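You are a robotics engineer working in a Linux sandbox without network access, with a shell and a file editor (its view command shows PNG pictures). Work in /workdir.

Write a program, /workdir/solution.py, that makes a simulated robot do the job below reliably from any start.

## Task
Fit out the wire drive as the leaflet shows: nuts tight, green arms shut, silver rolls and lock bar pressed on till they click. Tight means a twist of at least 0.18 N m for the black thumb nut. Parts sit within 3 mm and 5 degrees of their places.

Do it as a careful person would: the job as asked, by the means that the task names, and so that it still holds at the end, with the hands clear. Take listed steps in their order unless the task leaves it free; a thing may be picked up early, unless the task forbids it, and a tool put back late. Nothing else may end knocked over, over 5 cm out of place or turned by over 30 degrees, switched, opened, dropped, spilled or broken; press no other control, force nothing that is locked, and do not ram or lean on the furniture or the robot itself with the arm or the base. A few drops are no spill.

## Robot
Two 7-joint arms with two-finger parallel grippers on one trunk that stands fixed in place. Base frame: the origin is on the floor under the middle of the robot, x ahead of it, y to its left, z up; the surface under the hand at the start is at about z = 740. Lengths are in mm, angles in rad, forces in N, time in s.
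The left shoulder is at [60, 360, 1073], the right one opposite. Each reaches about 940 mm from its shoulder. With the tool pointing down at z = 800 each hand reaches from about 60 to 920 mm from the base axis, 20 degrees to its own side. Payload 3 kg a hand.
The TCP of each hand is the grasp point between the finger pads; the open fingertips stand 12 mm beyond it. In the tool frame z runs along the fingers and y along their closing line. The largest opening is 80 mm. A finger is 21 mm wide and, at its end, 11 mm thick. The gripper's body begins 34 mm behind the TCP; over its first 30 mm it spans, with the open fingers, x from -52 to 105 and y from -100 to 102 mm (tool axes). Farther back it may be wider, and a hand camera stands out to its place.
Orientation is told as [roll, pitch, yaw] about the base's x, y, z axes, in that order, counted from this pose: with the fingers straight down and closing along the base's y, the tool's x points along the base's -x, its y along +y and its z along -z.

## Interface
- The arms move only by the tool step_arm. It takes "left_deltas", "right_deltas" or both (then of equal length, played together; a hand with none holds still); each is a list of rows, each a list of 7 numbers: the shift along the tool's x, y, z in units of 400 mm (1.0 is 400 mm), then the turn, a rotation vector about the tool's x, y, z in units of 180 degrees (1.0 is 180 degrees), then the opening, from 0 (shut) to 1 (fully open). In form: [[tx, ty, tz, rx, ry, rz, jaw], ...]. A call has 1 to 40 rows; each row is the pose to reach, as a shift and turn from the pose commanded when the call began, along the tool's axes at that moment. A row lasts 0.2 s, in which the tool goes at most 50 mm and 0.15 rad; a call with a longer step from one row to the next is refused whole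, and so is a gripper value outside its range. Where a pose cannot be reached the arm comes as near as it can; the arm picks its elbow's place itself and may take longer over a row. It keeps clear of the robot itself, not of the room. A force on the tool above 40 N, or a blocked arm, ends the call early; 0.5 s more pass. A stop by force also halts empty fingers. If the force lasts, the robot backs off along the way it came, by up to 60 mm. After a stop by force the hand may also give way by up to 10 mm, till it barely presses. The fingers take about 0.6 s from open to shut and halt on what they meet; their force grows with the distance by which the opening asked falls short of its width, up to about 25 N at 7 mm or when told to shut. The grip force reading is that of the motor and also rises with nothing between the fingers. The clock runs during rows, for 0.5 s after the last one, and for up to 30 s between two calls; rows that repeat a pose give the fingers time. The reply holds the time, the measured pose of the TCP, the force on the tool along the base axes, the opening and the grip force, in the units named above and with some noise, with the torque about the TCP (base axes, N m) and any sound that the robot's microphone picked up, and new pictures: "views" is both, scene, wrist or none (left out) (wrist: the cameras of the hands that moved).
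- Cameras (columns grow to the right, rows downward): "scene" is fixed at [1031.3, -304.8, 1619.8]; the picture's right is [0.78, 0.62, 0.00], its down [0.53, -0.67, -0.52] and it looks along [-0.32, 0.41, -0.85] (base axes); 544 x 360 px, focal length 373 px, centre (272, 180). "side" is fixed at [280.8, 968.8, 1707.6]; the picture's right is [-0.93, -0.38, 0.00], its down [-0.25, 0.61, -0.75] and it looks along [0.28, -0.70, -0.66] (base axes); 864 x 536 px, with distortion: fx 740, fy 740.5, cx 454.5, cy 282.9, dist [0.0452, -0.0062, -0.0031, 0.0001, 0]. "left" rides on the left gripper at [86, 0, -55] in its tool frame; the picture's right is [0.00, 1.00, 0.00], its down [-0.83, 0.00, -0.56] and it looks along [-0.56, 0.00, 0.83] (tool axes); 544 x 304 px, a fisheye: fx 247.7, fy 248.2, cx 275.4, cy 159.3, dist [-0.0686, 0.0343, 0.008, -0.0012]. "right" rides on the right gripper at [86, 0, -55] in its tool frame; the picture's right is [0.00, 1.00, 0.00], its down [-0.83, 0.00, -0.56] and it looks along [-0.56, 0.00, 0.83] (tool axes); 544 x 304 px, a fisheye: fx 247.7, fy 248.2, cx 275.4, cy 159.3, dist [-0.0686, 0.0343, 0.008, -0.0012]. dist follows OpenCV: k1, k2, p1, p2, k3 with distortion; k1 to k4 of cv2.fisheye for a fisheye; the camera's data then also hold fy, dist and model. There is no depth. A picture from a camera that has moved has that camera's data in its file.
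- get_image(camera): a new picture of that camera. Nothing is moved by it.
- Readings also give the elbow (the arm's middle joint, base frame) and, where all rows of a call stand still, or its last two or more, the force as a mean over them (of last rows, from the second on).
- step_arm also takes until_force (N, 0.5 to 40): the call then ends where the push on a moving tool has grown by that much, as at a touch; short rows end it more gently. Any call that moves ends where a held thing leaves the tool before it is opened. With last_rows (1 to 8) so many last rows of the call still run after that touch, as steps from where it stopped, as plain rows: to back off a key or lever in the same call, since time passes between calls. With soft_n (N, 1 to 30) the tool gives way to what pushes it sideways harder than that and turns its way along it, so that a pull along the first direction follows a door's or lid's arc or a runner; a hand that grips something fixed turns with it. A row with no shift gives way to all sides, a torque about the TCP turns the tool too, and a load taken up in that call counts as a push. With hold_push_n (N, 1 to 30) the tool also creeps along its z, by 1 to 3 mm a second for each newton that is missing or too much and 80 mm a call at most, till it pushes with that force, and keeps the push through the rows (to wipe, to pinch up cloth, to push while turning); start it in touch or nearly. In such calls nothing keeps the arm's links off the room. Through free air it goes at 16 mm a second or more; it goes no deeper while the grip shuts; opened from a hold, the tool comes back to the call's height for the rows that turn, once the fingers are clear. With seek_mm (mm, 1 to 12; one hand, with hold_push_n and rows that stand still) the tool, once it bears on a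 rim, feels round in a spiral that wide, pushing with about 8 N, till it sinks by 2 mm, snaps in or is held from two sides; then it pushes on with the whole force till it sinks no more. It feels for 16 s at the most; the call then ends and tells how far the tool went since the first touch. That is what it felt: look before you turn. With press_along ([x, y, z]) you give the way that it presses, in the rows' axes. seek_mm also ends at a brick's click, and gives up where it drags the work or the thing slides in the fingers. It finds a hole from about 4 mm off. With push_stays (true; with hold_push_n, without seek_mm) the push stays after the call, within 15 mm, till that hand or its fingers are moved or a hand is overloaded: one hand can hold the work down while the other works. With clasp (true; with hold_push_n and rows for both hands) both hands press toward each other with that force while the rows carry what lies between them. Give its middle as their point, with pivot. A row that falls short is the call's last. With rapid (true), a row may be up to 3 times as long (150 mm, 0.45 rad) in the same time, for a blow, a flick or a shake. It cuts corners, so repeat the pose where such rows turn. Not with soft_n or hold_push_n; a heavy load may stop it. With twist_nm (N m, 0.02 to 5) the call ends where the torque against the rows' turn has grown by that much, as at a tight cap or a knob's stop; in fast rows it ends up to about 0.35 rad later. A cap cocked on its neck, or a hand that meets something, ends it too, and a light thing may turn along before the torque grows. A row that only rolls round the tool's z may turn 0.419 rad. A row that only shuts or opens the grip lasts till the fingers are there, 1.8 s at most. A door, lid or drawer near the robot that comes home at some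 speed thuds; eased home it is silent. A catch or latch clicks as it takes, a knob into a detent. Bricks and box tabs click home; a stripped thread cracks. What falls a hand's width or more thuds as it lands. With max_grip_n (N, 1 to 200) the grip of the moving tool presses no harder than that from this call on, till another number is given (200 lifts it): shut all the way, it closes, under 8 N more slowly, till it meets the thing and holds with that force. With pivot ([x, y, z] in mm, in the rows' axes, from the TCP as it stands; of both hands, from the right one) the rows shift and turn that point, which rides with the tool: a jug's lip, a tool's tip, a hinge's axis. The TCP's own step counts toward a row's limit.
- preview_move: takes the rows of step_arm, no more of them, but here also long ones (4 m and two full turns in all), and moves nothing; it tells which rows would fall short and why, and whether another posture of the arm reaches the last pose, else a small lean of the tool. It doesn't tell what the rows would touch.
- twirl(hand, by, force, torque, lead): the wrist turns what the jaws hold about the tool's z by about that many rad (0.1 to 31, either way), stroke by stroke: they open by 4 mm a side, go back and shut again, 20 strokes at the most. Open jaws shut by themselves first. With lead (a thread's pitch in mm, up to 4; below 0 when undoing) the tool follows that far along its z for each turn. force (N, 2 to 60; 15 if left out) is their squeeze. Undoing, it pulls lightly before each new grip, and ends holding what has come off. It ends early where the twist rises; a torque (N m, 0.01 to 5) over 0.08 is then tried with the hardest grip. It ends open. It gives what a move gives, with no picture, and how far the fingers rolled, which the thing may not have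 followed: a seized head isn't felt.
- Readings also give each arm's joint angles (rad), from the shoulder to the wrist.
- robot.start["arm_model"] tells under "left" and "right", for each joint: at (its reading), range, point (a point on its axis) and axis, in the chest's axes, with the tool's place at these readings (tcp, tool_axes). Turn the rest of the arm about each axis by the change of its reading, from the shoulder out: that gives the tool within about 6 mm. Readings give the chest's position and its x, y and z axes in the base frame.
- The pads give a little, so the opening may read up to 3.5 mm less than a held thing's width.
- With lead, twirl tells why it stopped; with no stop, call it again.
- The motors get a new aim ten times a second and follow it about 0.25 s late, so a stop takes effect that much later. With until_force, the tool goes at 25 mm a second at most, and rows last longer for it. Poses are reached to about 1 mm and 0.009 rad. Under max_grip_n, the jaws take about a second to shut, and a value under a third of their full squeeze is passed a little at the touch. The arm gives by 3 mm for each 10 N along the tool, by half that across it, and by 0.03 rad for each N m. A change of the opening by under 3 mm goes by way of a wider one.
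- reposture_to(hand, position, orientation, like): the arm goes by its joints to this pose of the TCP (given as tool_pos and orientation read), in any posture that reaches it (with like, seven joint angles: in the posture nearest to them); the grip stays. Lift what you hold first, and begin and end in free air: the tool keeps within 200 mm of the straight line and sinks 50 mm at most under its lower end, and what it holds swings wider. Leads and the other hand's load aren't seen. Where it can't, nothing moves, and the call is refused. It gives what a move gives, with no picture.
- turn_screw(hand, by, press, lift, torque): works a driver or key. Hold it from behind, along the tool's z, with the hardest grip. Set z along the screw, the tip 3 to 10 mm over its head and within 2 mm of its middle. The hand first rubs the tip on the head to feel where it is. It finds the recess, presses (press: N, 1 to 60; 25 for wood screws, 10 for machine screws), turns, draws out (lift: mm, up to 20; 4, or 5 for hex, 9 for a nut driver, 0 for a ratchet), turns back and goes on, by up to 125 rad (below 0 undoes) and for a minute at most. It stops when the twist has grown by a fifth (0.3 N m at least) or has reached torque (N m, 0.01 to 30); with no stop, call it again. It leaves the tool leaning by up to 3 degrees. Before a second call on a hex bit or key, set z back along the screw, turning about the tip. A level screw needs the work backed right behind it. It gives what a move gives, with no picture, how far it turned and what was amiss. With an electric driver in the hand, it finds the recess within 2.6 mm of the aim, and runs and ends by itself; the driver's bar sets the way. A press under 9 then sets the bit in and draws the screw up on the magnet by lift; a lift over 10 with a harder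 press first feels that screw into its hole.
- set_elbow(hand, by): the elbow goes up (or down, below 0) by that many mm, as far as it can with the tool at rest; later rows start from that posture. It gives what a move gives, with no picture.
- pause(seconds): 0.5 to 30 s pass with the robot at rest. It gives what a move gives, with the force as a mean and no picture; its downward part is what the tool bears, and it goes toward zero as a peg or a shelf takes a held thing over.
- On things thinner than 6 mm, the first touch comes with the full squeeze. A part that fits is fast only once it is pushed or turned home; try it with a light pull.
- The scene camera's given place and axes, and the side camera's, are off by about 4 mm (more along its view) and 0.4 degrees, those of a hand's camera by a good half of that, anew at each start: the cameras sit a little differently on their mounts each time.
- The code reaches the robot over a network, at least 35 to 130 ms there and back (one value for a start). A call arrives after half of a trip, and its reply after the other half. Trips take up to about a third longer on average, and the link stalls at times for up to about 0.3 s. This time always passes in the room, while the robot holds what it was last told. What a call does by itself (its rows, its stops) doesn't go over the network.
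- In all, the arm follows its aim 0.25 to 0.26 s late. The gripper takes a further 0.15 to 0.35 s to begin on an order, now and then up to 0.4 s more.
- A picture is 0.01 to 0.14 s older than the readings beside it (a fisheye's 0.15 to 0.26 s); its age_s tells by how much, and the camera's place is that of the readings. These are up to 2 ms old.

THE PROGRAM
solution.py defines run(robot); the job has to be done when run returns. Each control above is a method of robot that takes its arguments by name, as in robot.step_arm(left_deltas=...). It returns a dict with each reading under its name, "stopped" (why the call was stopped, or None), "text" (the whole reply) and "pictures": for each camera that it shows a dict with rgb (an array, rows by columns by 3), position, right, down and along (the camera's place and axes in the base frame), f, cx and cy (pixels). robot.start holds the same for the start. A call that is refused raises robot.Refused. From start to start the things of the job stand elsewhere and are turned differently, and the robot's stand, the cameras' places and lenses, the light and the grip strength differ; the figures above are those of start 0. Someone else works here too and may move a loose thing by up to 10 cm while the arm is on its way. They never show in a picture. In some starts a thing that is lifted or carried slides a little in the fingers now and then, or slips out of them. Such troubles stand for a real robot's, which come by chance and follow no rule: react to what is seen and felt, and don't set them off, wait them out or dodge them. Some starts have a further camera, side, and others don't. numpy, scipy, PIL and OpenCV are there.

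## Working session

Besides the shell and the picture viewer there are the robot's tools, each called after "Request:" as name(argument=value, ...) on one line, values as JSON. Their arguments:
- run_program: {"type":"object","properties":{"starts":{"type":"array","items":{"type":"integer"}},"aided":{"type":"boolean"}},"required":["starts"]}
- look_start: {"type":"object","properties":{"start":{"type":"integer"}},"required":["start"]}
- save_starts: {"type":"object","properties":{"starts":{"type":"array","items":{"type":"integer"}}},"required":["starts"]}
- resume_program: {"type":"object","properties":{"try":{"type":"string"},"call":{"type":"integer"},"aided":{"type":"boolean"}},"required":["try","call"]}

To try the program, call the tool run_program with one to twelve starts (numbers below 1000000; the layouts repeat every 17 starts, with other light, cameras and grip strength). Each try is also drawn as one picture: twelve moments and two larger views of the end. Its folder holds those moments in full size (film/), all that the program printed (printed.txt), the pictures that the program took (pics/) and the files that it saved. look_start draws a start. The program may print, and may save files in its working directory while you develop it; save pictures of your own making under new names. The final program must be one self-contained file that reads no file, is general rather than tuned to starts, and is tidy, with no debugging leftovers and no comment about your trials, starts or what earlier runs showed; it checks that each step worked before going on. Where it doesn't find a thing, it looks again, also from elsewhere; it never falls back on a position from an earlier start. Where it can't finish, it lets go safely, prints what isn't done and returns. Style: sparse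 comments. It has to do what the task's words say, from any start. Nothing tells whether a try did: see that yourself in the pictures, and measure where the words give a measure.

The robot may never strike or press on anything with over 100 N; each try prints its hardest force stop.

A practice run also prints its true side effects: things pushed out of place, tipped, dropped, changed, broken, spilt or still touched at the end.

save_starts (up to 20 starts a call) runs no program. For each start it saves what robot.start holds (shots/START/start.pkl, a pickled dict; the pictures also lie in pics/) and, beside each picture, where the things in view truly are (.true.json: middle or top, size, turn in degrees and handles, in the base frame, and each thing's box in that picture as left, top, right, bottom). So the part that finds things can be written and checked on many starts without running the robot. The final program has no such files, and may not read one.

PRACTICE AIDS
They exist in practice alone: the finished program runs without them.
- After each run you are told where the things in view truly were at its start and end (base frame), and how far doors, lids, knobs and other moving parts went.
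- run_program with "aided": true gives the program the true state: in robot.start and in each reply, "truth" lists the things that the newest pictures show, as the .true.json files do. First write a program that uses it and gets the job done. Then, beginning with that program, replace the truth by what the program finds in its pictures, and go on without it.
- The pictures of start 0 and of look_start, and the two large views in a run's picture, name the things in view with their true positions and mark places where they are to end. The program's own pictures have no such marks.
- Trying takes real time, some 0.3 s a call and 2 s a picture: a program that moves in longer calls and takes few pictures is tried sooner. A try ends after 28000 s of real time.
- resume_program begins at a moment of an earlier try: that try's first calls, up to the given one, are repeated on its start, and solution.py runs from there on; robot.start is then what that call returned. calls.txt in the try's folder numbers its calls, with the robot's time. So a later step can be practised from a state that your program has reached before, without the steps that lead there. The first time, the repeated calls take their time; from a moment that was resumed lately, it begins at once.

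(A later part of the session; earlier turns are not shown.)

```bash
cd /workdir && cat src/b_vision.py src/c_scene.py
```

```text
# ---------------------------------------------------------------- pictures

# The bench's light blue as log(R/G), log(B/G); each camera's cast is measured against it.
BENCH_TINT = np.array([-0.21, 0.13])


class Camera:
    """A hand's fisheye camera; mount is its pose in the tool frame."""

    def __init__(self, picture, tool):
        self.focal = np.array([picture['f'], picture.get('fy', picture['f'])])
        self.centre = np.array([picture['cx'], picture['cy']])
        self.distortion = np.asarray(picture['dist'], float)
        pose = frame(*picture['position'])
        pose[:3, :3] = Rotation.from_matrix(
            np.array([picture['right'], picture['down'], picture['along']]).T).as_matrix()
        self.mount = inverse(tool) @ pose
        self.bench_tint = None
        self.shape = picture['rgb'].shape[:2]
        pixels = np.indices(self.shape)[::-1].transpose(1, 2, 0)
        self.rays = self.rays_through(pixels)
        self.in_lens = length(pixels - self.centre) < 255

    def bend(self, angle):
        return angle * np.polyval([*self.distortion[::-1], 1], angle ** 2)

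    def rays_through(self, pixels):
        flat = (pixels - self.centre) / self.focal
        radius = length(flat) + 1e-9
        table = np.linspace(0, 1.5, 600)
        angle = np.interp(radius, self.bend(table), table)
        return np.concatenate([flat * (np.sin(angle) / radius)[..., None],
                               np.cos(angle)[..., None]], -1)

    def project(self, points):
        radius = length(points[..., :2]) + 1e-9
        angle = np.minimum(np.arctan2(radius, points[..., 2]), 1.6)
        return points[..., :2] * (self.bend(angle) / radius)[..., None] * self.focal + self.centre


class View:
    def __init__(self, camera, rgb, tool, opening):
        self.camera, self.tool = camera, tool
        self.image = cv2.GaussianBlur(rgb.astype(np.float32), (0, 0), 0.7)
        own = np.zeros(camera.shape, np.uint8)
        for side in (1, -1):
            pad = lattice((-11, 11), (0, 13), (-9, 13))
            root = np.r_[lattice((-11, 11), (6, 13), (-8,)), lattice((-13, 13), (10, 27), (-22, -34))]
            for piece in (pad, root):
                self.paint(own, apply(tool, (piece + [0, opening / 2 - 0.5, 0]) * [1, side, 1]))
        self.clear = camera.in_lens & (grow(own, 2) == 0)
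        self.clear[int(0.9 * camera.shape[0]):] = False

    @property
    def pose(self):
        return self.tool @ self.camera.mount

    @property
    def eye(self):
        return self.pose[:3, 3]

    def project(self, points):
        return self.camera.project(apply(inverse(self.pose), points))

    def on_level(self, pixels, z):
        rays = self.camera.rays_through(np.asarray(pixels, float)) @ self.pose[:3, :3].T
        return self.eye + rays * ((z - self.eye[2]) / np.minimum(rays[..., 2:], -1e-3))

    def sample(self, image, points):
        """The image's values where the points are seen, 0 outside the picture."""
        pixels = self.project(points)
        return ndimage.map_coordinates(image, np.moveaxis(pixels, -1, 0)[::-1], order=0)

    def paint(self, canvas, points, origin=0):
        hull = cv2.convexHull(np.round((self.project(points) - origin) * 16).astype(np.int32))
        cv2.fillConvexPoly(canvas, hull, 1, shift=4)

    def cover(self, bodies):
        canvas = np.zeros(self.camera.shape, np.uint8)
        for shapes, pose in bodies:
            for shape in shapes:
                sides = [shape.corners]
                if length(shape.sides).max() > 50:
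                    steps = np.tile(shape.sides, (2, 1)) @ np.eye(2, 3)
                    sides = [shape.corners + steps * k / 6 for k in range(6)]
                self.paint(canvas, apply(pose, np.vstack(sides)))
        return canvas

    def colours(self):
        """Masks by colour name; shadows keep the bench's tint, so they count as bench."""
        logs = np.log(self.image + 3)
        tint = np.dstack([logs[..., 0] - logs[..., 1], logs[..., 2] - logs[..., 1]])
        light = self.image.mean(2)
        if self.camera.bench_tint is None:
            lit = tint[self.clear & (light > np.percentile(light, 50))]
            lit = lit[lit[:, 1] - lit[:, 0] > np.percentile(lit[:, 1] - lit[:, 0], 95) - 0.12]
            self.camera.bench_tint = np.median(lit, 0)
        white = self.camera.bench_tint - BENCH_TINT
        red, blue = np.moveaxis(tint - white, 2, 0)
        soft = cv2.GaussianBlur(tint, (0, 0), 0.8) - white
        blueness = soft @ BENCH_TINT / (BENCH_TINT @ BENCH_TINT)
        masks = {'bench': (blueness > 0.5) & (length(soft - BENCH_TINT) < 0.22) & (light > 8)}
        lit = light[masks['bench'] & self.clear]
        level = np.percentile(lit, 60) if lit.size > 500 else np.percentile(light, 80)
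        bright = self.image.max(2) > 0.2 * level
        masks['red'] = bright & (red > 0.5) & (blue > -0.5 * red)
        masks['blue'] = bright & (blue - red > 0.8) & (blue > 0.15)
        masks['green'] = bright & (red < -0.28) & (blue < -0.2)
        masks['yellow'] = bright & (blue < -0.24) & (red > -0.13) & ~masks['red']
        grey = (blueness <= 0.5) & ~(masks['red'] | masks['green'] | masks['yellow'])
        masks['dark'], masks['pale'] = grey & (light < 0.72 * level), grey & (light > 0.52 * level)
        glare = masks['pale'] & (self.image[..., :2].min(2) > min(215, 1.25 * level))
        creamy = (self.image[..., :2].min(2) > 225) & (np.maximum(blue, tint[..., 1]) < -0.08)
        masks['gold'] = ndimage.binary_propagation(masks['yellow'] | creamy, mask=glare)
        return {name: mask & self.clear for name, mask in masks.items()}


def grow(mask, radius):
    size = 2 * radius + 1
    return cv2.dilate(mask.astype(np.uint8) if mask.dtype == bool else mask,
                      cv2.getStructuringElement(cv2.MORPH_ELLIPSE, (size, size)))


def hidden(points, eye, bodies):
    result = np.zeros(len(points), bool)
    for shapes, pose in bodies:
        back = inverse(pose)
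        local, local_eye = apply(back, points), apply(back, eye)
        for shape in shapes:
            if shape.solid:
                result |= shape.hides(local, local_eye)
    return result


def nearest_edges(image, pixels, normals, reach):
    """Offset and strength of the clearest edge along each normal."""
    steps = np.arange(-reach - 1, reach + 1.01, 0.5)
    profile = 0
    for aside in (-1, 0, 1):
        start = pixels + aside * normals[:, ::-1] * [-1, 1]
        where = (start[:, None] + normals[:, None] * steps[:, None]).astype(np.float32)
        profile = profile + cv2.remap(image, where[..., 0], where[..., 1], cv2.INTER_CUBIC) / 3
    slope = length(profile[:, 2:] - profile[:, :-2])
    before, here, after = slope[:, :-2], slope[:, 1:-1], slope[:, 2:]
    steps = steps[2:-2]
    merit = np.sqrt(here) * ((here >= after) & (here > before)) * np.exp(-(steps / reach) ** 2)
    best = np.arange(len(pixels)), merit.argmax(1)
    curve = np.minimum(before[best] - 2 * here[best] + after[best], -1e-6)
    offset = steps[best[1]] + 0.5 * np.clip(0.5 * (before[best] - after[best]) / curve, -0.5, 0.5)
    return offset, here[best] * (merit[best] > 0)


def match_edges(view, bodies, others, reach):
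    """Pairs model edge points with picture edges: body index, point, pixel, normal, weight."""
    index, local, world = [], [], []
    for k, (shapes, pose) in enumerate(bodies):
        spacing = max(1.5, length(view.eye - pose[:3, 3]) / 90)
        for shape in shapes:
            rows = shape.edge_points(apply(inverse(pose), view.eye), spacing)
            ends = np.stack([apply(pose, rows[:, :3]), apply(pose, rows[:, :3] + rows[:, 3:])], 1)
            seen = view.sample(view.clear, ends[:, 0])
            seen[seen] = ~hidden(ends[seen, 0], view.eye, bodies + others)
            index += [k] * seen.sum()
            local.append(rows[seen, :3])
            world.append(ends[seen])
    if len(index) < 8:
        return None
    pixels = view.project(np.vstack(world))
    along = pixels[:, 1] - pixels[:, 0]
    normals = along[:, ::-1] * [1, -1] / (length(along)[:, None] + 1e-9)
    offset, strength = nearest_edges(view.image, pixels[:, 0], normals, reach)
    return (np.array(index), np.vstack(local), pixels[:, 0] + normals * offset[:, None], normals,
            np.clip((strength - 2) / 10, 0, 1))


def align(views, model, slack, reaches, others=()):
    """Fits the parameters of model(x) -> bodies to the edges in the views.

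    The parameters start at 0 and slack tells how far each may be off. Returns them with
    the share of the model's edges that lie on an edge of the pictures.
    """
    x, share = np.zeros(len(slack)), 0.0
    for reach in reaches:
        bodies = model(x)
        matches = [(view, match_edges(view, bodies, list(others), reach)) for view in views]
        matches = [(view, match) for view, match in matches if match]
        if not matches:
            return x, 0.0

        def misses(x):
            poses = np.array([pose for _, pose in model(x)])
            result = []
            for view, (index, points, pixels, normals, _) in matches:
                world = np.einsum('nij,nj->ni', poses[index, :3, :3], points) + poses[index, :3, 3]
                result.append(((view.project(world) - pixels) * normals).sum(1))
            return np.concatenate(result)

        def residuals(x):
            miss = misses(x) / scale
            return np.r_[weights * scale * np.sign(miss) * np.sqrt(np.log1p(miss ** 2)), x / slack]

        weights, scale = np.concatenate([match[4] for _, match in matches]), reach / 4
        x = least_squares(residuals, x, x_scale=slack, max_nfev=8).x
        share = np.mean((np.abs(misses(x)) < 1) * np.minimum(1, 3 * weights))
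    model(x)
    return x, share


# ---------------------------------------------------------------- the bench and what is on it

CELL = 2.5
MAP_ORIGIN = np.array([250.0, -750.0])
MAP_SHAPE = (400, 640)
MAP_POINTS = np.indices(MAP_SHAPE).transpose(1, 2, 0) * CELL + MAP_ORIGIN


def map_level(z):
    return np.dstack([MAP_POINTS, np.full(MAP_SHAPE, float(z))])


def map_value(grid, points):
    cells = np.round((points[..., :2] - MAP_ORIGIN) / CELL).astype(int)
    return grid[np.clip(cells[..., 0], 0, MAP_SHAPE[0] - 1), np.clip(cells[..., 1], 0, MAP_SHAPE[1] - 1)]


def draw_outline(grid, points, origin, value=1, cell=CELL):
    cells = np.round((points[:, 1::-1] - origin[::-1]) / cell * 16).astype(np.int32)
    cv2.fillConvexPoly(grid, cv2.convexHull(cells), float(value), shift=4)


def resting_poses(kind):
    """The ways in which a part can lie, each with its lowest point at z = 0."""
    yaws = [0.0] if kind.round else np.arange(0, PI, PI / 12)
    return [frame(0, 0, kind.size[2] / 2, yaw) for yaw in yaws]


def match_outline(view, votes, known, kind, rests, pixels):
    """Slides a part, as seen from straight above, over a blob; returns the best match.

    Walls take on the bench's colour, so the top face counts most.
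    """
    top = apply(rests[0], kind.corners)[:, 2].max()
    spots = view.on_level(pixels, top)[:, :2]
    middle = spots.mean(0)
    slant = (view.eye[:2] - middle) / (view.eye[2] - top)
    half = int(max(kind.size) * 0.55 + max(kind.size) * min(length(slant), 2.5) + 8)
    low, high = spots.min(0) - half, spots.max(0) + half + 1
    points = np.dstack(np.meshgrid(*map(np.arange, low, high), top, indexing='ij'))
    votes, known = view.sample(votes * known, points), view.sample(known.astype(np.float32), points)
    best = Part(kind, rests[0], 0)
    for rest in rests:
        corners = apply(rest, kind.corners)
        depth = top - corners[:, 2:]
        flat = corners[:, :2] + (view.eye[:2] - middle - corners[:, :2]) * depth / (view.eye[2] - top + depth)
        face, whole = np.zeros((2, 2 * half + 1, 2 * half + 1), np.uint8)
        draw_outline(face, flat[depth[:, 0] < 5], np.full(2, -half), cell=1)
        draw_outline(whole, flat, np.full(2, -half), cell=1)
        inside, ring = face + 0.15 * (whole - face), grow(whole, 4) - grow(whole, 1)
        hits, seen, spill, seen_ring = (
            cv2.matchTemplate(image, np.float32(stencil / stencil.sum()), cv2.TM_CCORR)
            for stencil in (inside, ring) for image in (votes, known))
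        score = hits / np.maximum(seen, 0.5) - 1.5 * spill / (seen_ring + 0.1) - 0.2 * (1 - seen)
        cell = np.unravel_index(score.argmax(), score.shape)
        if score[cell] > best.score:
            best = Part(kind, frame(*(low + half + cell)) @ rest, float(score[cell]))
    return best


def refine_on_bench(view, part, others):
    def model(x):
        pose = frame(yaw=x[2]) @ part.pose
        pose[:3, 3] = part.centre + [x[0], x[1], 0]
        return [(part.kind.shapes, pose)]

    x, share = align([view], model, np.array([3, 3, 0.3]), (4, 2.5, 2), others)
    return Part(part.kind, model(x)[0][1], (part.score + share) / 2)


def best_apart(parts):
    """Of parts that claim the same place, keeps the best match."""
    kept = []
    for part in sorted(parts, key=lambda part: -part.score):
        if not any(part.overlaps(other) for other in kept):
            kept.append(part)
    return kept


class Scene:
    def __init__(self, bench):
        self.bench = bench
        self.drive = None
        self.arm_angles = {1: ARM_OPEN, -1: ARM_OPEN}
        self.leaflet = []
        self.loose = []
        self.fitted = {}
        self.free = np.zeros(MAP_SHAPE, bool)
        self.paper_edge = np.zeros((0, 2))

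    def seat_pose(self, seat):
        return self.drive @ frame(*seat.place, PI / 2)

    def drive_bodies(self, drive=None, angles=None):
        drive = self.drive if drive is None else drive
        angles = angles or self.arm_angles
        return [(DRIVE, drive)] + [(ARMS[side], drive @ arm_frame(side, angles[side])) for side in ARMS]

    def fixed_bodies(self):
        return self.drive_bodies() + [part.body for part in self.fitted.values()] + self.leaflet

    def missing(self, kind):
        return (sum(seat.kind is kind and seat not in self.fitted for seat in SEATS)
                - sum(part.kind is kind for part in self.loose))

    def heights(self, without=None):
        """Height maps with the obstacles widened by 2.5, 5 and 10 mm."""
        grid = np.full(MAP_SHAPE, self.bench, np.float32)
        bodies = self.fixed_bodies() + [part.body for part in self.loose if part is not without]
        solids = [apply(pose, shape.corners) for shapes, pose in bodies for shape in shapes]
        for corners in sorted(solids, key=lambda corners: corners[:, 2].max()):
            draw_outline(grid, corners, MAP_ORIGIN, corners[:, 2].max())
        return [grow(grid, cells) for cells in (1, 2, 4)]

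    def spot_drive(self, view):
        """Finds the two open green arms in a view from above."""
        z = self.bench + PLATE_HEIGHT
        green = view.sample(view.colours()['green'], map_level(z + 5)).astype(np.float32)
        best = 0.5
        for yaw in np.arange(-PI, PI, PI / 45):
            stencil = np.zeros((101, 101), np.float32)
            for shapes, pose in self.drive_bodies(frame(yaw=yaw))[1:]:
                for shape in shapes:
                    draw_outline(stencil, apply(pose, shape.corners), np.full(2, -50 * CELL), 1)
            _, score, _, (col, row) = cv2.minMaxLoc(
                cv2.matchTemplate(green + np.float32(0.01), stencil, cv2.TM_CCORR_NORMED))
            if score > best:
                best, self.drive = score, frame(*MAP_POINTS[row + 50, col + 50], z, yaw)
        return self.drive is not None

    def fit_drive(self, views, reaches, place=False, mount=False):
        """Fits the arms' angles and, if asked, the drive's place and the camera's mount."""
        camera = views[0].camera
        drive, angles, old_mount = self.drive, self.arm_angles, camera.mount
        slack = np.r_[0.2, 0.2, np.array([20, 20, 10, 0.1])[:4 * place],
                      np.array([3, 3, 3, 0.006, 0.006, 0.006])[:6 * mount]]

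        def model(x):
            self.arm_angles = {1: angles[1] + x[0], -1: angles[-1] + x[1]}
            if place:
                self.drive = drive @ frame(*x[2:6])
                self.bench = self.drive[2, 3] - PLATE_HEIGHT
            if mount:
                camera.mount = old_mount @ nudge(x[-6:-3], x[-3:])
            return self.drive_bodies()

        return align(views, model, slack, reaches, [part.body for part in self.fitted.values()])[1]

    def note_leaflet(self, view, masks, off_drive):
        """Fits the leaflet's foot to the line along which paper meets the bench."""
        labels, count = ndimage.label(masks['pale'] & off_drive)
        depth = np.maximum(-(view.camera.rays @ view.pose[2, :3]), 0.2)
        areas = ndimage.sum(((view.eye[2] - self.bench) / view.camera.focal[0]) ** 2 / depth ** 3,
                            labels, np.arange(count + 1))
        paper = (areas > 6000)[labels] & (labels > 0)
        rows, cols = np.nonzero(paper & (grow(masks['bench'], 1) > 0))
        points = view.on_level(np.c_[cols, rows], self.bench)[:, :2]
        near = length(points - self.drive[:2, 3]) < 500
        self.paper_edge = np.unique(np.vstack([self.paper_edge, np.round(points[near] / 3) * 3]), axis=0)
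        best, foot = 25, None
        for yaw in np.arange(-0.8, 0.8, 0.01):
            back = self.paper_edge @ [np.cos(yaw), np.sin(yaw)]
            counts = np.convolve(np.bincount(np.clip(back / 2, 0, None).astype(int), minlength=3), [1, 1, 1], 'same')
            if counts.max() > best:
                best, foot = counts.max(), frame(yaw=yaw) @ frame(2 * counts.argmax() + 1, 0, self.bench)
        if foot is None:
            return
        local = apply(inverse(foot), np.c_[self.paper_edge, np.full(len(self.paper_edge), self.bench)])
        middle = np.median(local[np.abs(local[:, 0]) < 4, 1])
        spans = np.arange(0, 420, CELL)
        ends = []
        for side in (-1, 1):
            probe = apply(foot, np.c_[spans * 0 + 14, middle + side * spans, spans * 0])
            bare = np.r_[map_value(self.free, probe), True].argmax()
            ends.append(middle + side * bare * CELL)
        steps = [block(96 + 0.05 * z, np.mean(ends), 193 - 0.7 * z, ends[1] - ends[0], z, z + 12)
                 for z in range(0, 265, 12)]
        self.leaflet = [(steps, foot)]

    def note(self, view):
        """Updates the free bench, the leaflet and the loose parts from one view."""
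        masks = view.colours()
        drive = self.drive_bodies() + [part.body for part in self.fitted.values()]
        off_drive = grow(view.cover(drive), 3) == 0
        plain = cv2.erode((masks['bench'] & off_drive).astype(np.uint8), np.ones((3, 3)))
        in_range = length(map_level(self.bench) - view.eye) < 3 * (view.eye[2] - self.bench)
        self.free |= (view.sample(plain, map_level(self.bench)) > 0) & in_range
        if view.eye[2] > self.bench + 180:
            self.note_leaflet(view, masks, off_drive)
        known = view.clear & off_drive & (grow(view.cover(self.leaflet), 2) == 0)
        found = self.find_parts(view, masks, known)
        kept = []
        for old in self.loose:
            top = apply(old.pose, old.kind.filling)
            top = top[top[:, 2] > top[:, 2].max() - 1]
            if not (self.shows(view, old, known) and view.sample(masks['bench'], top).mean() > 0.6):
                kept.append(old)
        self.loose = best_apart(found + kept)
        return found

    def in_range(self, view, point, stretch=1.0):
        return length(point - view.eye) < stretch * min(430, 2.2 * (view.eye[2] - self.bench))

    def find_parts(self, view, masks, known):
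        matches = []
        for kind in KINDS:
            mask = cv2.morphologyEx(np.uint8(masks[kind.colour] & known), cv2.MORPH_OPEN, np.ones((3, 3)))
            votes = ndimage.binary_fill_holes(mask)
            labels, count = ndimage.label(votes)
            for blob in (labels == k + 1 for k in range(count)):
                matches += self.match_blob(view, np.float32(votes), known, kind, blob, masks['bench'])
        refined = [refine_on_bench(view, part, self.drive_bodies()) for part in matches
                   if not any(other.score > part.score + 0.1 and other.overlaps(part) for other in matches)]
        return [part for part in best_apart(refined) if part.score > 0.68 and self.shows(view, part, known)]

    def match_blob(self, view, votes, known, kind, blob, bench):
        """Matches for a blob of one colour, which may be made of up to three parts."""
        for _ in range(3):
            pixels = np.argwhere(blob)[:, ::-1]
            if len(pixels) < 25:
                return
            spot = view.on_level(pixels.mean(0), self.bench)
            area = len(pixels) * (length(spot - view.eye) / view.camera.focal[0]) ** 2
            if not (0.3 * kind.size[0] * kind.size[1] < area < 5000 and self.in_range(view, spot, 1.15)
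                    and bench[(grow(blob, 4) > 0) & ~blob].mean() > 0.2):
                return
            rests = [frame(z=self.bench) @ rest for rest in resting_poses(kind)]
            part = match_outline(view, votes, known, kind, rests, pixels)
            if part.score < 0.55:
                return
            yield part
            blob = blob & (grow(view.cover([part.body]), 2) == 0)

    def shows(self, view, part, known):
        """Whether enough of the part is in the picture to tell what and where it is."""
        points = apply(part.pose, part.kind.corners * 1.15)
        return (view.sample(view.camera.in_lens, points).all() and self.in_range(view, part.centre)
                and view.sample(known, apply(part.pose, part.kind.filling)).mean() > 0.85)
```

```bash
cd /workdir && cat src/d_hand.py
```

```text
# ---------------------------------------------------------------- the arms

def finger_points(opening):
    tips = lattice((-10.5, -5, 0, 5, 10.5), (0, 4, 8, 12), (12,))
    edges = lattice((-10.5, 0, 10.5), (0, 6, 12), (6, 0, -8))
    flare = np.vstack([lattice((-10.5, -5, 0, 5, 10.5), (12 + out,), (-8 - out,)) for out in (4, 8, 13)])
    one = np.vstack([tips, edges, flare]) + [0, opening / 2, 0]
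    return np.vstack([one, one * [1, -1, 1]])


def body_points():
    palm = lattice(range(-18, 19, 6), range(-84, 85, 6), (-22.5,))
    body = lattice((-28, -14, 0, 14, 28), range(-99, 100, 6), (-33,))
    mounts = lattice((*range(-50, -29, 7), *range(35, 106, 7)), range(-30, 31, 6), (-33,))
    mounts[:, 2] -= 0.7 * np.maximum(mounts[:, 0] - 75, 0)
    wrist = lattice((-55, 55), (-95, -50, 0, 50, 95), (-110, -160, -210))
    return np.vstack([palm, body, mounts, wrist])


BODY_POINTS = body_points()


def clearance(heights, stance, opening, load=None, wide=False):
    """How far the gripper, and points that it carries, are above all that lies under them."""
    tool = tool_frame(stance)
    groups = [(finger_points(opening), 0), (BODY_POINTS, 1)] + ([] if load is None else [(load, 0)])
    gaps = []
    for points, margin in groups:
        world = apply(tool, points)
        gaps.append((world[:, 2] - map_value(heights[margin + wide], world)).min())
    return min(gaps)


class Hand:
    UPPER_ARM, FOREARM, WRIST_LENGTH, WRIST_OFFSET = 326.6, 392.8, 207, 88

    def __init__(self, robot, name):
        self.robot, self.name = robot, name
        self.side = 1 if name == 'left' else -1
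        model = robot.start['arm_model'][name]
        self.shoulder = np.add(robot.start['chest position'], model['point'][0])
        self.joint_ranges = model['range']
        self.read(robot.start)
        self.aim = self.tool
        self.jaw = min(80.0, self.opening)
        self.camera = Camera(robot.start['pictures'][name], self.tool)
        self.load = None

    def read(self, reply):
        self.reply = reply
        roll, pitch, yaw = reply[self.name + '_orientation']
        self.tool = frame(*reply[self.name + '_tool_pos'], yaw, pitch, roll) @ TOOL_DOWN
        self.opening = max(0.0, reply[self.name + '_opening'])
        self.force = np.array(reply[self.name + '_wrist_force'])
        self.last_joint = reply[self.name + '_joint angles'][6]

    @property
    def stance(self):
        """The commanded pose, with the yaw counted on from the wrist's angle."""
        position = self.aim[:3, 3]
        yaw, pitch, roll = Rotation.from_matrix((self.aim @ TOOL_DOWN)[:3, :3]).as_euler('ZYX')
        rough = heading(position - self.shoulder) + self.side * self.last_joint
        return stance_at(*position, rough + wrap(yaw - rough), pitch, roll)

    def reaches(self, stance, spare=2):
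        """Checks the arm's length and the two wrist joints, with the elbow up."""
        across, _, along = tool_frame(stance)[:3, :3].T
        flange = stance[:3] - self.WRIST_LENGTH * along - self.shoulder
        outward = flange - along * (flange @ along)
        wrist = flange - self.WRIST_OFFSET * outward / length(outward)
        span = length(wrist)
        if not 220 < span < self.UPPER_ARM + self.FOREARM - spare:
            return False
        at_wrist = np.arccos((self.FOREARM ** 2 + span ** 2 - self.UPPER_ARM ** 2) / (2 * self.FOREARM * span))
        forearm = np.arcsin(wrist[2] / span) - at_wrist - 0.21
        bend = forearm - np.arctan2(along[2], along[:2] @ wrist[:2] / length(wrist[:2]))
        rough = stance[3] - heading(wrist)
        twist = rough + wrap(np.arctan2(np.cross(outward, across) @ along, -outward @ across) - rough)
        low, high = self.joint_ranges[6]
        return bend > self.joint_ranges[5][0] + 0.1 and low + 0.2 < self.side * twist < high - 0.25

    def play(self, stances, **options):
        """Runs one row for each stance; tells whether all of them ran."""
        for first in range(0, len(stances), 24):
            goals = [tool_frame(stance) for stance in stances[first:first + 24]]
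            steps = [inverse(self.aim) @ goal for goal in goals]
            rows = [np.r_[step[:3, 3] / 400, rotation_vector(step) / PI, self.jaw / 80].tolist()
                    for step in steps]
            extra = {key: value for key, value in options.items()
                     if key != 'views' or first + 24 >= len(stances)}
            self.read(self.robot.step_arm(**{self.name + '_deltas': rows}, **extra))
            error = inverse(goals[-1]) @ self.tool
            arrived = (not self.reply['stopped'] and length(error[:3, 3]) < 3
                       and length(rotation_vector(error)) < 0.03)
            if arrived and 'hold_push_n' not in options:
                self.aim = goals[-1] @ nudge(0.3 * error[:3, 3], 0.3 * rotation_vector(error))
            else:
                self.aim = self.tool
            if not arrived:
                return False
        return True

    def move(self, *waypoints, step=40, **options):
        """Goes through the stances in straight lines, easing into each."""
        stances, here = [], self.stance
        for goal in map(np.asarray, waypoints):
            change = goal - here
            count = int(np.ceil(max(length(change[:3]) / step, length(change[3:]) / 0.12, 1e-6)))
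            shares = np.arange(1, count + 1) / count
            if step > 10 and length(change[:3]) > 12:
                shares = np.r_[shares[:-1], 1 - 0.4 / count, 1 - 0.1 / count, 1]
            stances += [here + change * share for share in shares]
            here = goal
        if 'views' in options:
            stances.append(here)
        return self.play(stances, **options)

    def stay(self, rows, **options):
        return self.play([self.stance] * rows, **options)

    def set_jaw(self, opening, **options):
        self.jaw = float(np.clip(opening, 0, 80))
        self.stay(3, **options)

    def rise(self, height, **options):
        return self.move(raised(self.stance, height), **options)

    def press(self, force, **options):
        """Pushes along the fingers, then takes the load off; tells whether anything snapped."""
        self.stay(4, hold_push_n=force, **options)
        snapped = self.heard('snap')
        self.rise(np.clip(0.3 * self.force[2], 0.1, 5))
        self.aim = self.tool
        return snapped

    def view(self):
        """The picture of the last call, or else a new one."""
        if self.name not in self.reply.get('pictures', {}):
            self.stay(1, views='wrist')
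        return View(self.camera, self.reply['pictures'][self.name]['rgb'], self.tool, self.opening)

    def heard(self, sound):
        return any(sound in line for line in self.reply['text'].splitlines() if line.startswith('heard'))

    def clearance(self, heights, stance):
        load = self.load and apply(self.load.pose, self.load.kind.filling)
        return clearance(heights, stance, max(self.jaw, self.opening), load, wide=True)

    def drawn_in(self, stance, reach=740):
        out = stance[:2] - self.shoulder[:2]
        return np.r_[self.shoulder[:2] + out * min(1, reach / length(out)), stance[2:]]

    def route(self, start, goal):
        """Corners of a way that stays in reach: leaning tools are drawn in before they turn."""
        if all(self.reaches(stance, 0) for stance in np.linspace(start, goal, 12)[1:-1]):
            return [start, goal]
        first, last = self.drawn_in(start), self.drawn_in(goal)
        return [start, first, stance_at(*first[:4]), stance_at(*last[:4]), last, goal]

    def travel(self, goal, heights, **options):
        """Goes up, across above everything on the way, and down to the goal."""
        start, goal = self.stance, np.asarray(goal, float)
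        corners = self.route(start, goal)
        level = -np.inf
        for here, there in zip(corners, corners[1:]):
            count = 2 + int(length(there[:2] - here[:2]) / 6 + length(there[3:] - here[3:]) / 0.06)
            for stance in np.linspace(here, there, count):
                level = max(level, stance[2] + 9 - self.clearance(heights, stance))
        if length(goal[:2] - start[:2]) < 3 and length(goal[3:] - start[3:]) < 0.05:
            return self.move(goal, **options)
        lifted = [np.r_[corner[:2], max(corner[2], level), corner[3:]] for corner in corners]
        way = [start, *lifted, goal]
        return self.move(*[there for here, there in zip(way, way[1:]) if length(there - here) > 0.01],
                         **options)
```

```bash
cd /workdir && cat src/e_job.py
```

```text
# ---------------------------------------------------------------- planning grasps

@dataclass(eq=False)
class Grasp:
    hand: Hand
    stance: np.ndarray
    final: bool
    cost: float
    opening: float = 0.0


def grasp_options(part, leaning):
    """Yields stances with their awkwardness; a part can be fitted with a grasp of 0."""
    kind = part.kind
    if kind.round:
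        turns = [(yaw, 0) for yaw in np.arange(0, PI, PI / 18)]
    else:
        skews = np.arange(-7, 8) * 0.12 if kind is BAR else np.arange(-5, 7) * PI / 12
        turns = [(heading(part.pose[:3, 0]) + skew, min(1.5 * abs(skew), 0.1 + 1.5 * (PI / 2 - abs(skew))))
                 for skew in skews]
    shifts = (0, -24, 24) if kind is BAR else (0,)
    leans = [(0, 0, 0)]
    if leaning:
        leans = itertools.product((-0.56, -0.46, -0.35, -0.2, -0.1, 0, 0.1, 0.2, 0.35, 0.5, 0.65, 0.8, 0.95, 1.1),
                                  np.arange(-3, 4) * 0.15, (0, 4))
    for (pitch, roll, lift), (yaw, skewed), shift in itertools.product(leans, turns, shifts):
        if abs(roll) < kind.size[2] / 70:
            centre = apply(part.pose, (shift, 0, 0)) + [0, 0, kind.grip_height + lift]
            awkward = abs(pitch) + 1.5 * abs(roll) + lift / 20 + abs(shift) / 80 + skewed
            for half_turns in range(-2, 3):
                yield stance_at(*centre, yaw + half_turns * PI, pitch, roll), awkward


def fit_fingers(grasp, part, bench):
    """Sets the grasp's opening and keeps its tips off the bench; tells whether the pads get a hold."""
    body = apply(part.pose, part.kind.filling)
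    sweep = apply(inverse(tool_frame(grasp.stance)), np.vstack([body - [0, 0, t] for t in (0, 6, 12, 18)]))
    between = sweep[(np.abs(sweep[:, 0]) < 14) & (sweep[:, 2] < 14)]
    grasp.opening = min(80.0, 2 * np.abs(between[:, 1]).max(initial=0) + 14)
    lowest = apply(tool_frame(grasp.stance), finger_points(grasp.opening))[:, 2].min()
    grasp.stance[2] += max(0, bench + 2.5 - lowest)
    tips = apply(tool_frame(grasp.stance), lattice((0,), np.array([-0.5, 0.5]) * part.kind.size[1], (12,)))
    return grasp.opening < 80 and tips[:, 2].max() < body[:, 2].max() - 4.5


# ---------------------------------------------------------------- the job

class Job:
    def __init__(self, robot):
        self.robot = robot
        self.left, self.right = Hand(robot, 'left'), Hand(robot, 'right')
        self.scene = Scene(bench=740.0)
        self.failed_grasps = []

    # ---- looking

    def over_drive(self, x, y, z, yaw=0.0, pitch=0.0):
        drive = self.scene.drive
        return stance_at(*apply(drive, (x, y, z)), heading(drive[:3, 0]) + yaw, pitch)

    def parking(self, hand):
        return stance_at(430, hand.side * 520, self.scene.bench + 260)

    def park(self, hand):
        if length(hand.stance[:3] - self.parking(hand)[:3]) > 30:
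            hand.travel(self.parking(hand), self.scene.heights())

    def go(self, hand, stance, **options):
        """Travels to the stance, with the other hand out of the way."""
        self.park(self.right if hand is self.left else self.left)
        return hand.travel(stance, self.scene.heights(), **options)

    def look_from(self, hand, stance):
        lacking = 10 - hand.clearance(self.scene.heights(), stance)
        self.go(hand, raised(stance, max(lacking, 0)), views='wrist')
        return hand.view()

    def find_drive(self):
        scene, left = self.scene, self.left
        self.right.move(self.parking(self.right))
        for x, y in ((640, 80), (560, 330), (560, -120), (480, 80), (700, 330)):
            left.move(stance_at(x, y, scene.bench + 270), views='wrist')
            view = left.view()
            if scene.spot_drive(view) and scene.fit_drive([view], (6, 4, 2), place=True) > 0.5:
                break
            scene.drive = left.camera.bench_tint = None
        else:
            raise GiveUp('the drive was not found')
        scene.note(view)
        stances = [(-10, 0, 115, 1.2, 0), (-50, 0, 130, 0, -0.35), (-80, 0, 110, 0, 0.35),
                   (-20, 30, 105, -PI / 2, 0), (-40, 10, 120, -2.7, -0.2)]
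        views = [view] + [self.look_from(left, self.over_drive(*stance)) for stance in stances]
        if scene.fit_drive(views, (8, 5, 3, 2, 2), place=True, mount=True) < 0.6:
            raise GiveUp('the drive could not be measured')
        scene.loose, scene.paper_edge = [], scene.paper_edge[:0]
        for view in views:
            scene.note(view)

    def lookouts(self):
        places = [(-130, 250), (10, 250), (-130, -200), (0, -200), (0, -370), (-130, -370),
                  (-230, 30), (-130, 420), (10, 420)]
        stances = [self.over_drive(x, y, 160) for x, y in places]
        stances += [self.over_drive(x, side * 260, 150, -side * PI / 2) for side in (1, -1) for x in (-120, 20)]
        stances += [self.over_drive(20, 60, 130, yaw) for yaw in (-1.2, 1.2)]
        stances += [self.over_drive(-130, y, 140, -2.8) for y in (0, 250)]
        return [(self.left if stance[1] > 0 else self.right, stance) for stance in stances]

    def lookouts_over(self, spot):
        hand = self.left if spot[1] > -40 else self.right
        return [(hand, hand.drawn_in(stance_at(*spot[:2], self.scene.bench + 150, hand.side * yaw), 770))
                for yaw in (0, -1.4, -2.8, 1.3)]

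    def search(self, lookouts, found):
        """Looks from one place after another until found() holds."""
        for hand, stance in lookouts:
            if not found() and hand.reaches(stance):
                self.scene.note(self.look_from(hand, stance))

    def survey(self):
        scene, lookouts = self.scene, self.lookouts
        self.find_drive()
        self.search(lookouts()[:2], lambda: False)
        view = self.look_from(self.right, self.over_drive(-70, -40, 130, 0.6))
        scene.fit_drive([view], (10, 6, 3, 2), mount=True)
        self.search(lookouts()[2:4], lambda: False)
        self.search(lookouts()[4:], lambda: all(scene.missing(kind) <= 0 for kind in KINDS))

    # ---- fetching

    def plan_grasp(self, part, heights, leaning):
        options = []
        for stance, awkward in grasp_options(part, leaning):
            for hand in (self.left, self.right) if leaning else (self.left,):
                final = hand is self.left and awkward == 0
                if -3.8 < hand.side * stance[3] < 2.7 and (final or leaning):
                    cost = awkward + (0 if final else 1) + 0.03 * abs(stance[3] + hand.side * 0.8)
                    options.append(Grasp(hand, stance.copy(), final, cost))
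        best = None
        for grasp in sorted(options, key=lambda grasp: grasp.cost):
            if best and grasp.cost >= best.cost:
                break
            if any(grasp.hand is failed.hand and length(grasp.stance[:2] - failed.stance[:2]) < 8
                   and length(grasp.stance[3:] - failed.stance[3:]) < 0.3 for failed in self.failed_grasps):
                continue
            if not (grasp.hand.reaches(grasp.stance) and fit_fingers(grasp, part, self.scene.bench)):
                continue
            for spare, wide, extra in ((0, True, 0), (0, False, 0.2), (6, False, 0.5)):
                if clearance(heights, grasp.stance, grasp.opening - spare, wide=wide) > 1:
                    grasp.opening -= spare
                    grasp.cost += extra
                    best = grasp if not best or grasp.cost < best.cost else best
                    break
        return best

    def grasp_for(self, part):
        heights = self.scene.heights(without=part)
        return self.plan_grasp(part, heights, False) or self.plan_grasp(part, heights, True)

    def confirm(self, part, grasp):
        """Looks at the part from close by; returns it anew if it lies where it was last seen."""
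        scene = self.scene
        grasp.hand.jaw = grasp.opening
        hover = raised(grasp.stance, 20)
        hover[:3] -= 45 * tool_frame(hover)[:3, 2]
        around = self.lookouts_over(part.centre)
        for hand, stance in [(grasp.hand, hover)] + around:
            for new in scene.note(self.look_from(hand, stance)):
                if new.overlaps(part) or part.overlaps(new):
                    scene.loose = [old for old in scene.loose if not old.overlaps(new)] + [new]
                    return new if new.kind is part.kind and length(new.centre - part.centre) < 3.5 else None
            if part not in scene.loose:
                break
        scene.loose = [old for old in scene.loose if old is not part]
        self.search(around, lambda: scene.missing(part.kind) <= 0)
        return None

    def fetch(self, kind):
        """Ends with a part of this kind held squarely in the upright left hand."""
        def plans():
            return [(part, grasp) for part in self.scene.loose
                    if part.kind is kind and (grasp := self.grasp_for(part))]

        for _ in range(12):
            choice = plans()
            if not choice:
                self.search(self.lookouts(), plans)
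                choice = plans()
            if not choice:
                raise GiveUp(f'no {kind.name} was found within reach')
            part = self.confirm(*min(choice, key=lambda plan: plan[1].cost - plan[0].score))
            grasp = part and self.grasp_for(part)
            if grasp and self.pick(part, grasp):
                if grasp.final:
                    return
                self.bring_closer(grasp)
        raise GiveUp(f'the {kind.name} could not be picked up')

    def pick(self, part, grasp):
        hand = grasp.hand
        hand.jaw = grasp.opening
        self.scene.loose.remove(part)
        over = raised(grasp.stance, 12 + part.kind.size[2] / 2)
        over[2] = max(over[2], grasp.stance[2] + 20)
        down = self.go(hand, over) and hand.move(grasp.stance, step=4, until_force=6)
        if down:
            hand.set_jaw(0, views='wrist')
        narrow = part.kind.size[1]
        if not down or not narrow - 4 < hand.opening < (narrow + 2 if grasp.final else grasp.opening - 4):
            self.failed_grasps.append(grasp)
            self.scene.loose.append(part)
            hand.set_jaw(grasp.opening)
            hand.rise(45)
            return False
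        # The pads centre the part and turn it square to themselves.
        held = inverse(hand.tool) @ part.pose
        across = np.argmax(np.abs(held[1, :2])) if hand.opening > narrow + 4 and part.kind is not BAR else 1
        normal = held[:3, :2] @ held[1, :2] if part.kind.round else held[:3, across] * np.sign(held[1, across])
        held = nudge((0, 0, 0), Rotation.align_vectors([(0, 1, 0)], [normal])[0].as_rotvec()) @ held
        held[1, 3] = 0
        hand.load = Part(part.kind, held)
        return True

    def holding(self, hand):
        if hand.load and hand.opening < hand.load.kind.size[1] - 5:
            hand.load = None
        return hand.load is not None

    def free_spot(self, grasp):
        """A stance that sets the load down where the left hand can take it, or else nearer."""
        scene, hand = self.scene, grasp.hand
        heights = scene.heights()
        bare = ndimage.binary_closing(scene.free, iterations=3) & (heights[0] < scene.bench + 1)
        room = ndimage.distance_transform_edt(bare) * CELL
        spots = MAP_POINTS[::6, ::6][room[::6, ::6] > hand.load.kind.size[0] / 2 + 22]
        beyond = np.maximum(length(spots - self.left.shoulder[:2]) - 765, 0)
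        costs = length(spots - grasp.stance[:2]) + 4 * beyond - np.minimum(map_value(room, spots), 70)
        level = stance_at(0, 0, 0, *grasp.stance[3:5])
        points = np.vstack([apply(hand.load.pose, hand.load.kind.corners), finger_points(hand.opening + 10)])
        level[2] = scene.bench - apply(tool_frame(level), points)[:, 2].min()
        fallback = None
        for spot in spots[np.argsort(costs)][:250]:
            for turn in (0, -0.4, 0.4, -0.8, 0.8):
                stance = level + stance_at(*spot, 0, turn)
                if not hand.reaches(stance) or clearance(heights, stance, hand.opening + 10, wide=True) < -0.5:
                    continue
                placed = Part(hand.load.kind, tool_frame(stance) @ hand.load.pose)
                if self.plan_grasp(placed, heights, False):
                    return stance
                fallback = stance if fallback is None else fallback
                break
        if fallback is None:
            raise GiveUp(f'there is no room to set the {hand.load.kind.name} down')
        return fallback

    def bring_closer(self, grasp):
        hand, stance = grasp.hand, self.free_spot(grasp)
        self.go(hand, raised(stance, 8), views='wrist')
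        if self.holding(hand):
            hand.move(raised(stance, -5), step=2, until_force=3)
            pose = hand.tool @ hand.load.pose
            rest = frame(*pose[:2, 3], self.scene.bench + hand.load.kind.size[2] / 2, heading(pose[:3, 0]))
            self.scene.loose.append(Part(hand.load.kind, rest, 0.7))
        self.release(hand, 10)

    def release(self, hand, gap):
        hand.load = None
        hand.set_jaw(hand.opening + gap)
        hand.rise(40)

    # ---- fitting

    def seating_stance(self, seat, yaw):
        """The stance that brings the load to its place."""
        offset = apply(tool_frame(stance_at(0, 0, 0, yaw)), self.left.load.centre)
        return stance_at(*self.scene.seat_pose(seat)[:3, 3] - offset, yaw)

    def seating_yaw(self, seat):
        hand, heights = self.left, self.scene.heights()
        along = heading(self.scene.seat_pose(seat)[:3, 0])
        yaws = along + np.arange(-2 * PI, PI, PI / 12 if seat.kind.round else PI)

        def merit(yaw):
            stance, opening = self.seating_stance(seat, yaw), hand.opening + 8
            room = sum(min(clearance(heights, stance, opening, wide=wide), 2) for wide in (False, True))
            return 100 * hand.reaches(stance) + room - 0.1 * abs(yaw - hand.stance[3])

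        return max(yaws, key=merit)

    def insert(self, seat):
        """Brings the load home; tells whether it got there."""
        hand = self.left
        home = self.seating_stance(seat, self.seating_yaw(seat))
        self.go(hand, raised(home, seat.lead_in + 6), views='wrist')
        if not self.holding(hand):
            return False
        home[2] += 6 * (seat.kind is NUT)
        hand.move(raised(home, -2), step=2.5, until_force=4)
        clicked = hand.heard('snap')
        if hand.tool[2, 3] > home[2] + 2:
            clicked |= hand.press(4)
        if hand.tool[2, 3] > home[2] + 2:
            clicked |= hand.press(max(8, seat.push), seek_mm=4)
        clicked |= hand.press(seat.push)
        print('   DEPTH', seat.label, hand.tool[:3, 3] - home[:3], clicked)
        return hand.tool[2, 3] < home[2] + 2 and (clicked or not seat.clicks)

    def tighten(self):
        hand = self.left
        for _ in range(6):
            hand.read(self.robot.twirl(hand=hand.name, by=31, force=15, torque=0.27, lead=1.0))
            hand.aim, hand.jaw = hand.tool, min(80.0, hand.opening)
            if 'torque asked' in (hand.reply['stopped'] or ''):
                return True
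            hand.move(stance_at(*hand.stance[:4]))
        return False

    def fit(self, seat):
        hand = self.left
        for _ in range(4):
            self.fetch(seat.kind)
            if self.insert(seat) and (seat.kind is not NUT or self.tighten()):
                self.release(hand, 8)
                self.scene.fitted[seat] = Part(seat.kind, self.scene.seat_pose(seat))
                hand.view()
                return
            if self.holding(hand):
                hand.rise(seat.lead_in + 8)
                self.bring_closer(Grasp(hand, hand.stance, True, 0))
        raise GiveUp(f'the {seat.label} would not go on')

    def pusher(self, side, angle, yaw, pitch):
        """The stance at which the shut fingertips touch the back of an arm's roll pin."""
        pin = ROLL_PIN * [1, side]
        behind = pin + side * np.array([-pin[1], pin[0]]) * 15.5 / length(pin)
        return stance_at(*apply(self.scene.drive @ arm_frame(side, angle), (*behind, 23)), yaw, pitch)

    def shut_arm(self, side):
        hand, scene = self.left, self.scene
        yaw = heading(scene.drive[:3, 0]) - 0.3
        for _ in range(3):
            angle = scene.arm_angles[side]
            pitch = next((pitch for pitch in (0, -0.1, -0.17, -0.25)
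                          if hand.reaches(self.pusher(side, angle + 0.1, yaw, pitch))), -0.3)
            start = self.pusher(side, angle + 0.1, yaw, pitch)
            hand.jaw = 0
            self.go(hand, raised(start, 26))
            if hand.move(start, step=5, until_force=6):
                angles = np.r_[np.arange(angle + 0.1, 0.06, -0.06), np.arange(0.06, -0.09, -0.015)]
                hand.play([self.pusher(side, at, yaw, pitch) for at in angles], until_force=6)
                hand.move(self.pusher(side, 0.07, yaw, pitch), step=3)
                scene.arm_angles[side] = 0.0
            hand.rise(40)
            hand.jaw = 80
            scene.fit_drive([self.look_from(hand, self.over_drive(-10, side * 30, 100, -PI / 2))], (6, 3, 2))
            if abs(scene.arm_angles[side]) < 0.025:
                return
        raise GiveUp('an arm would not shut')

    def do(self):
        self.survey()
        for seat in GOLD_SEATS + NUT_SEATS + GUIDE_SEATS:
            self.fit(seat)
        for side in ARMS:
            self.shut_arm(side)
        for seat in SILVER_SEATS + [BAR_SEAT]:
            self.fit(seat)
        self.look_from(self.left, self.over_drive(-40, 0, 130))
        self.park(self.left)


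def run(robot):
    job = Job(robot)
    try:
        job.do()
    except GiveUp as reason:
        print('Not finished:', reason)
```

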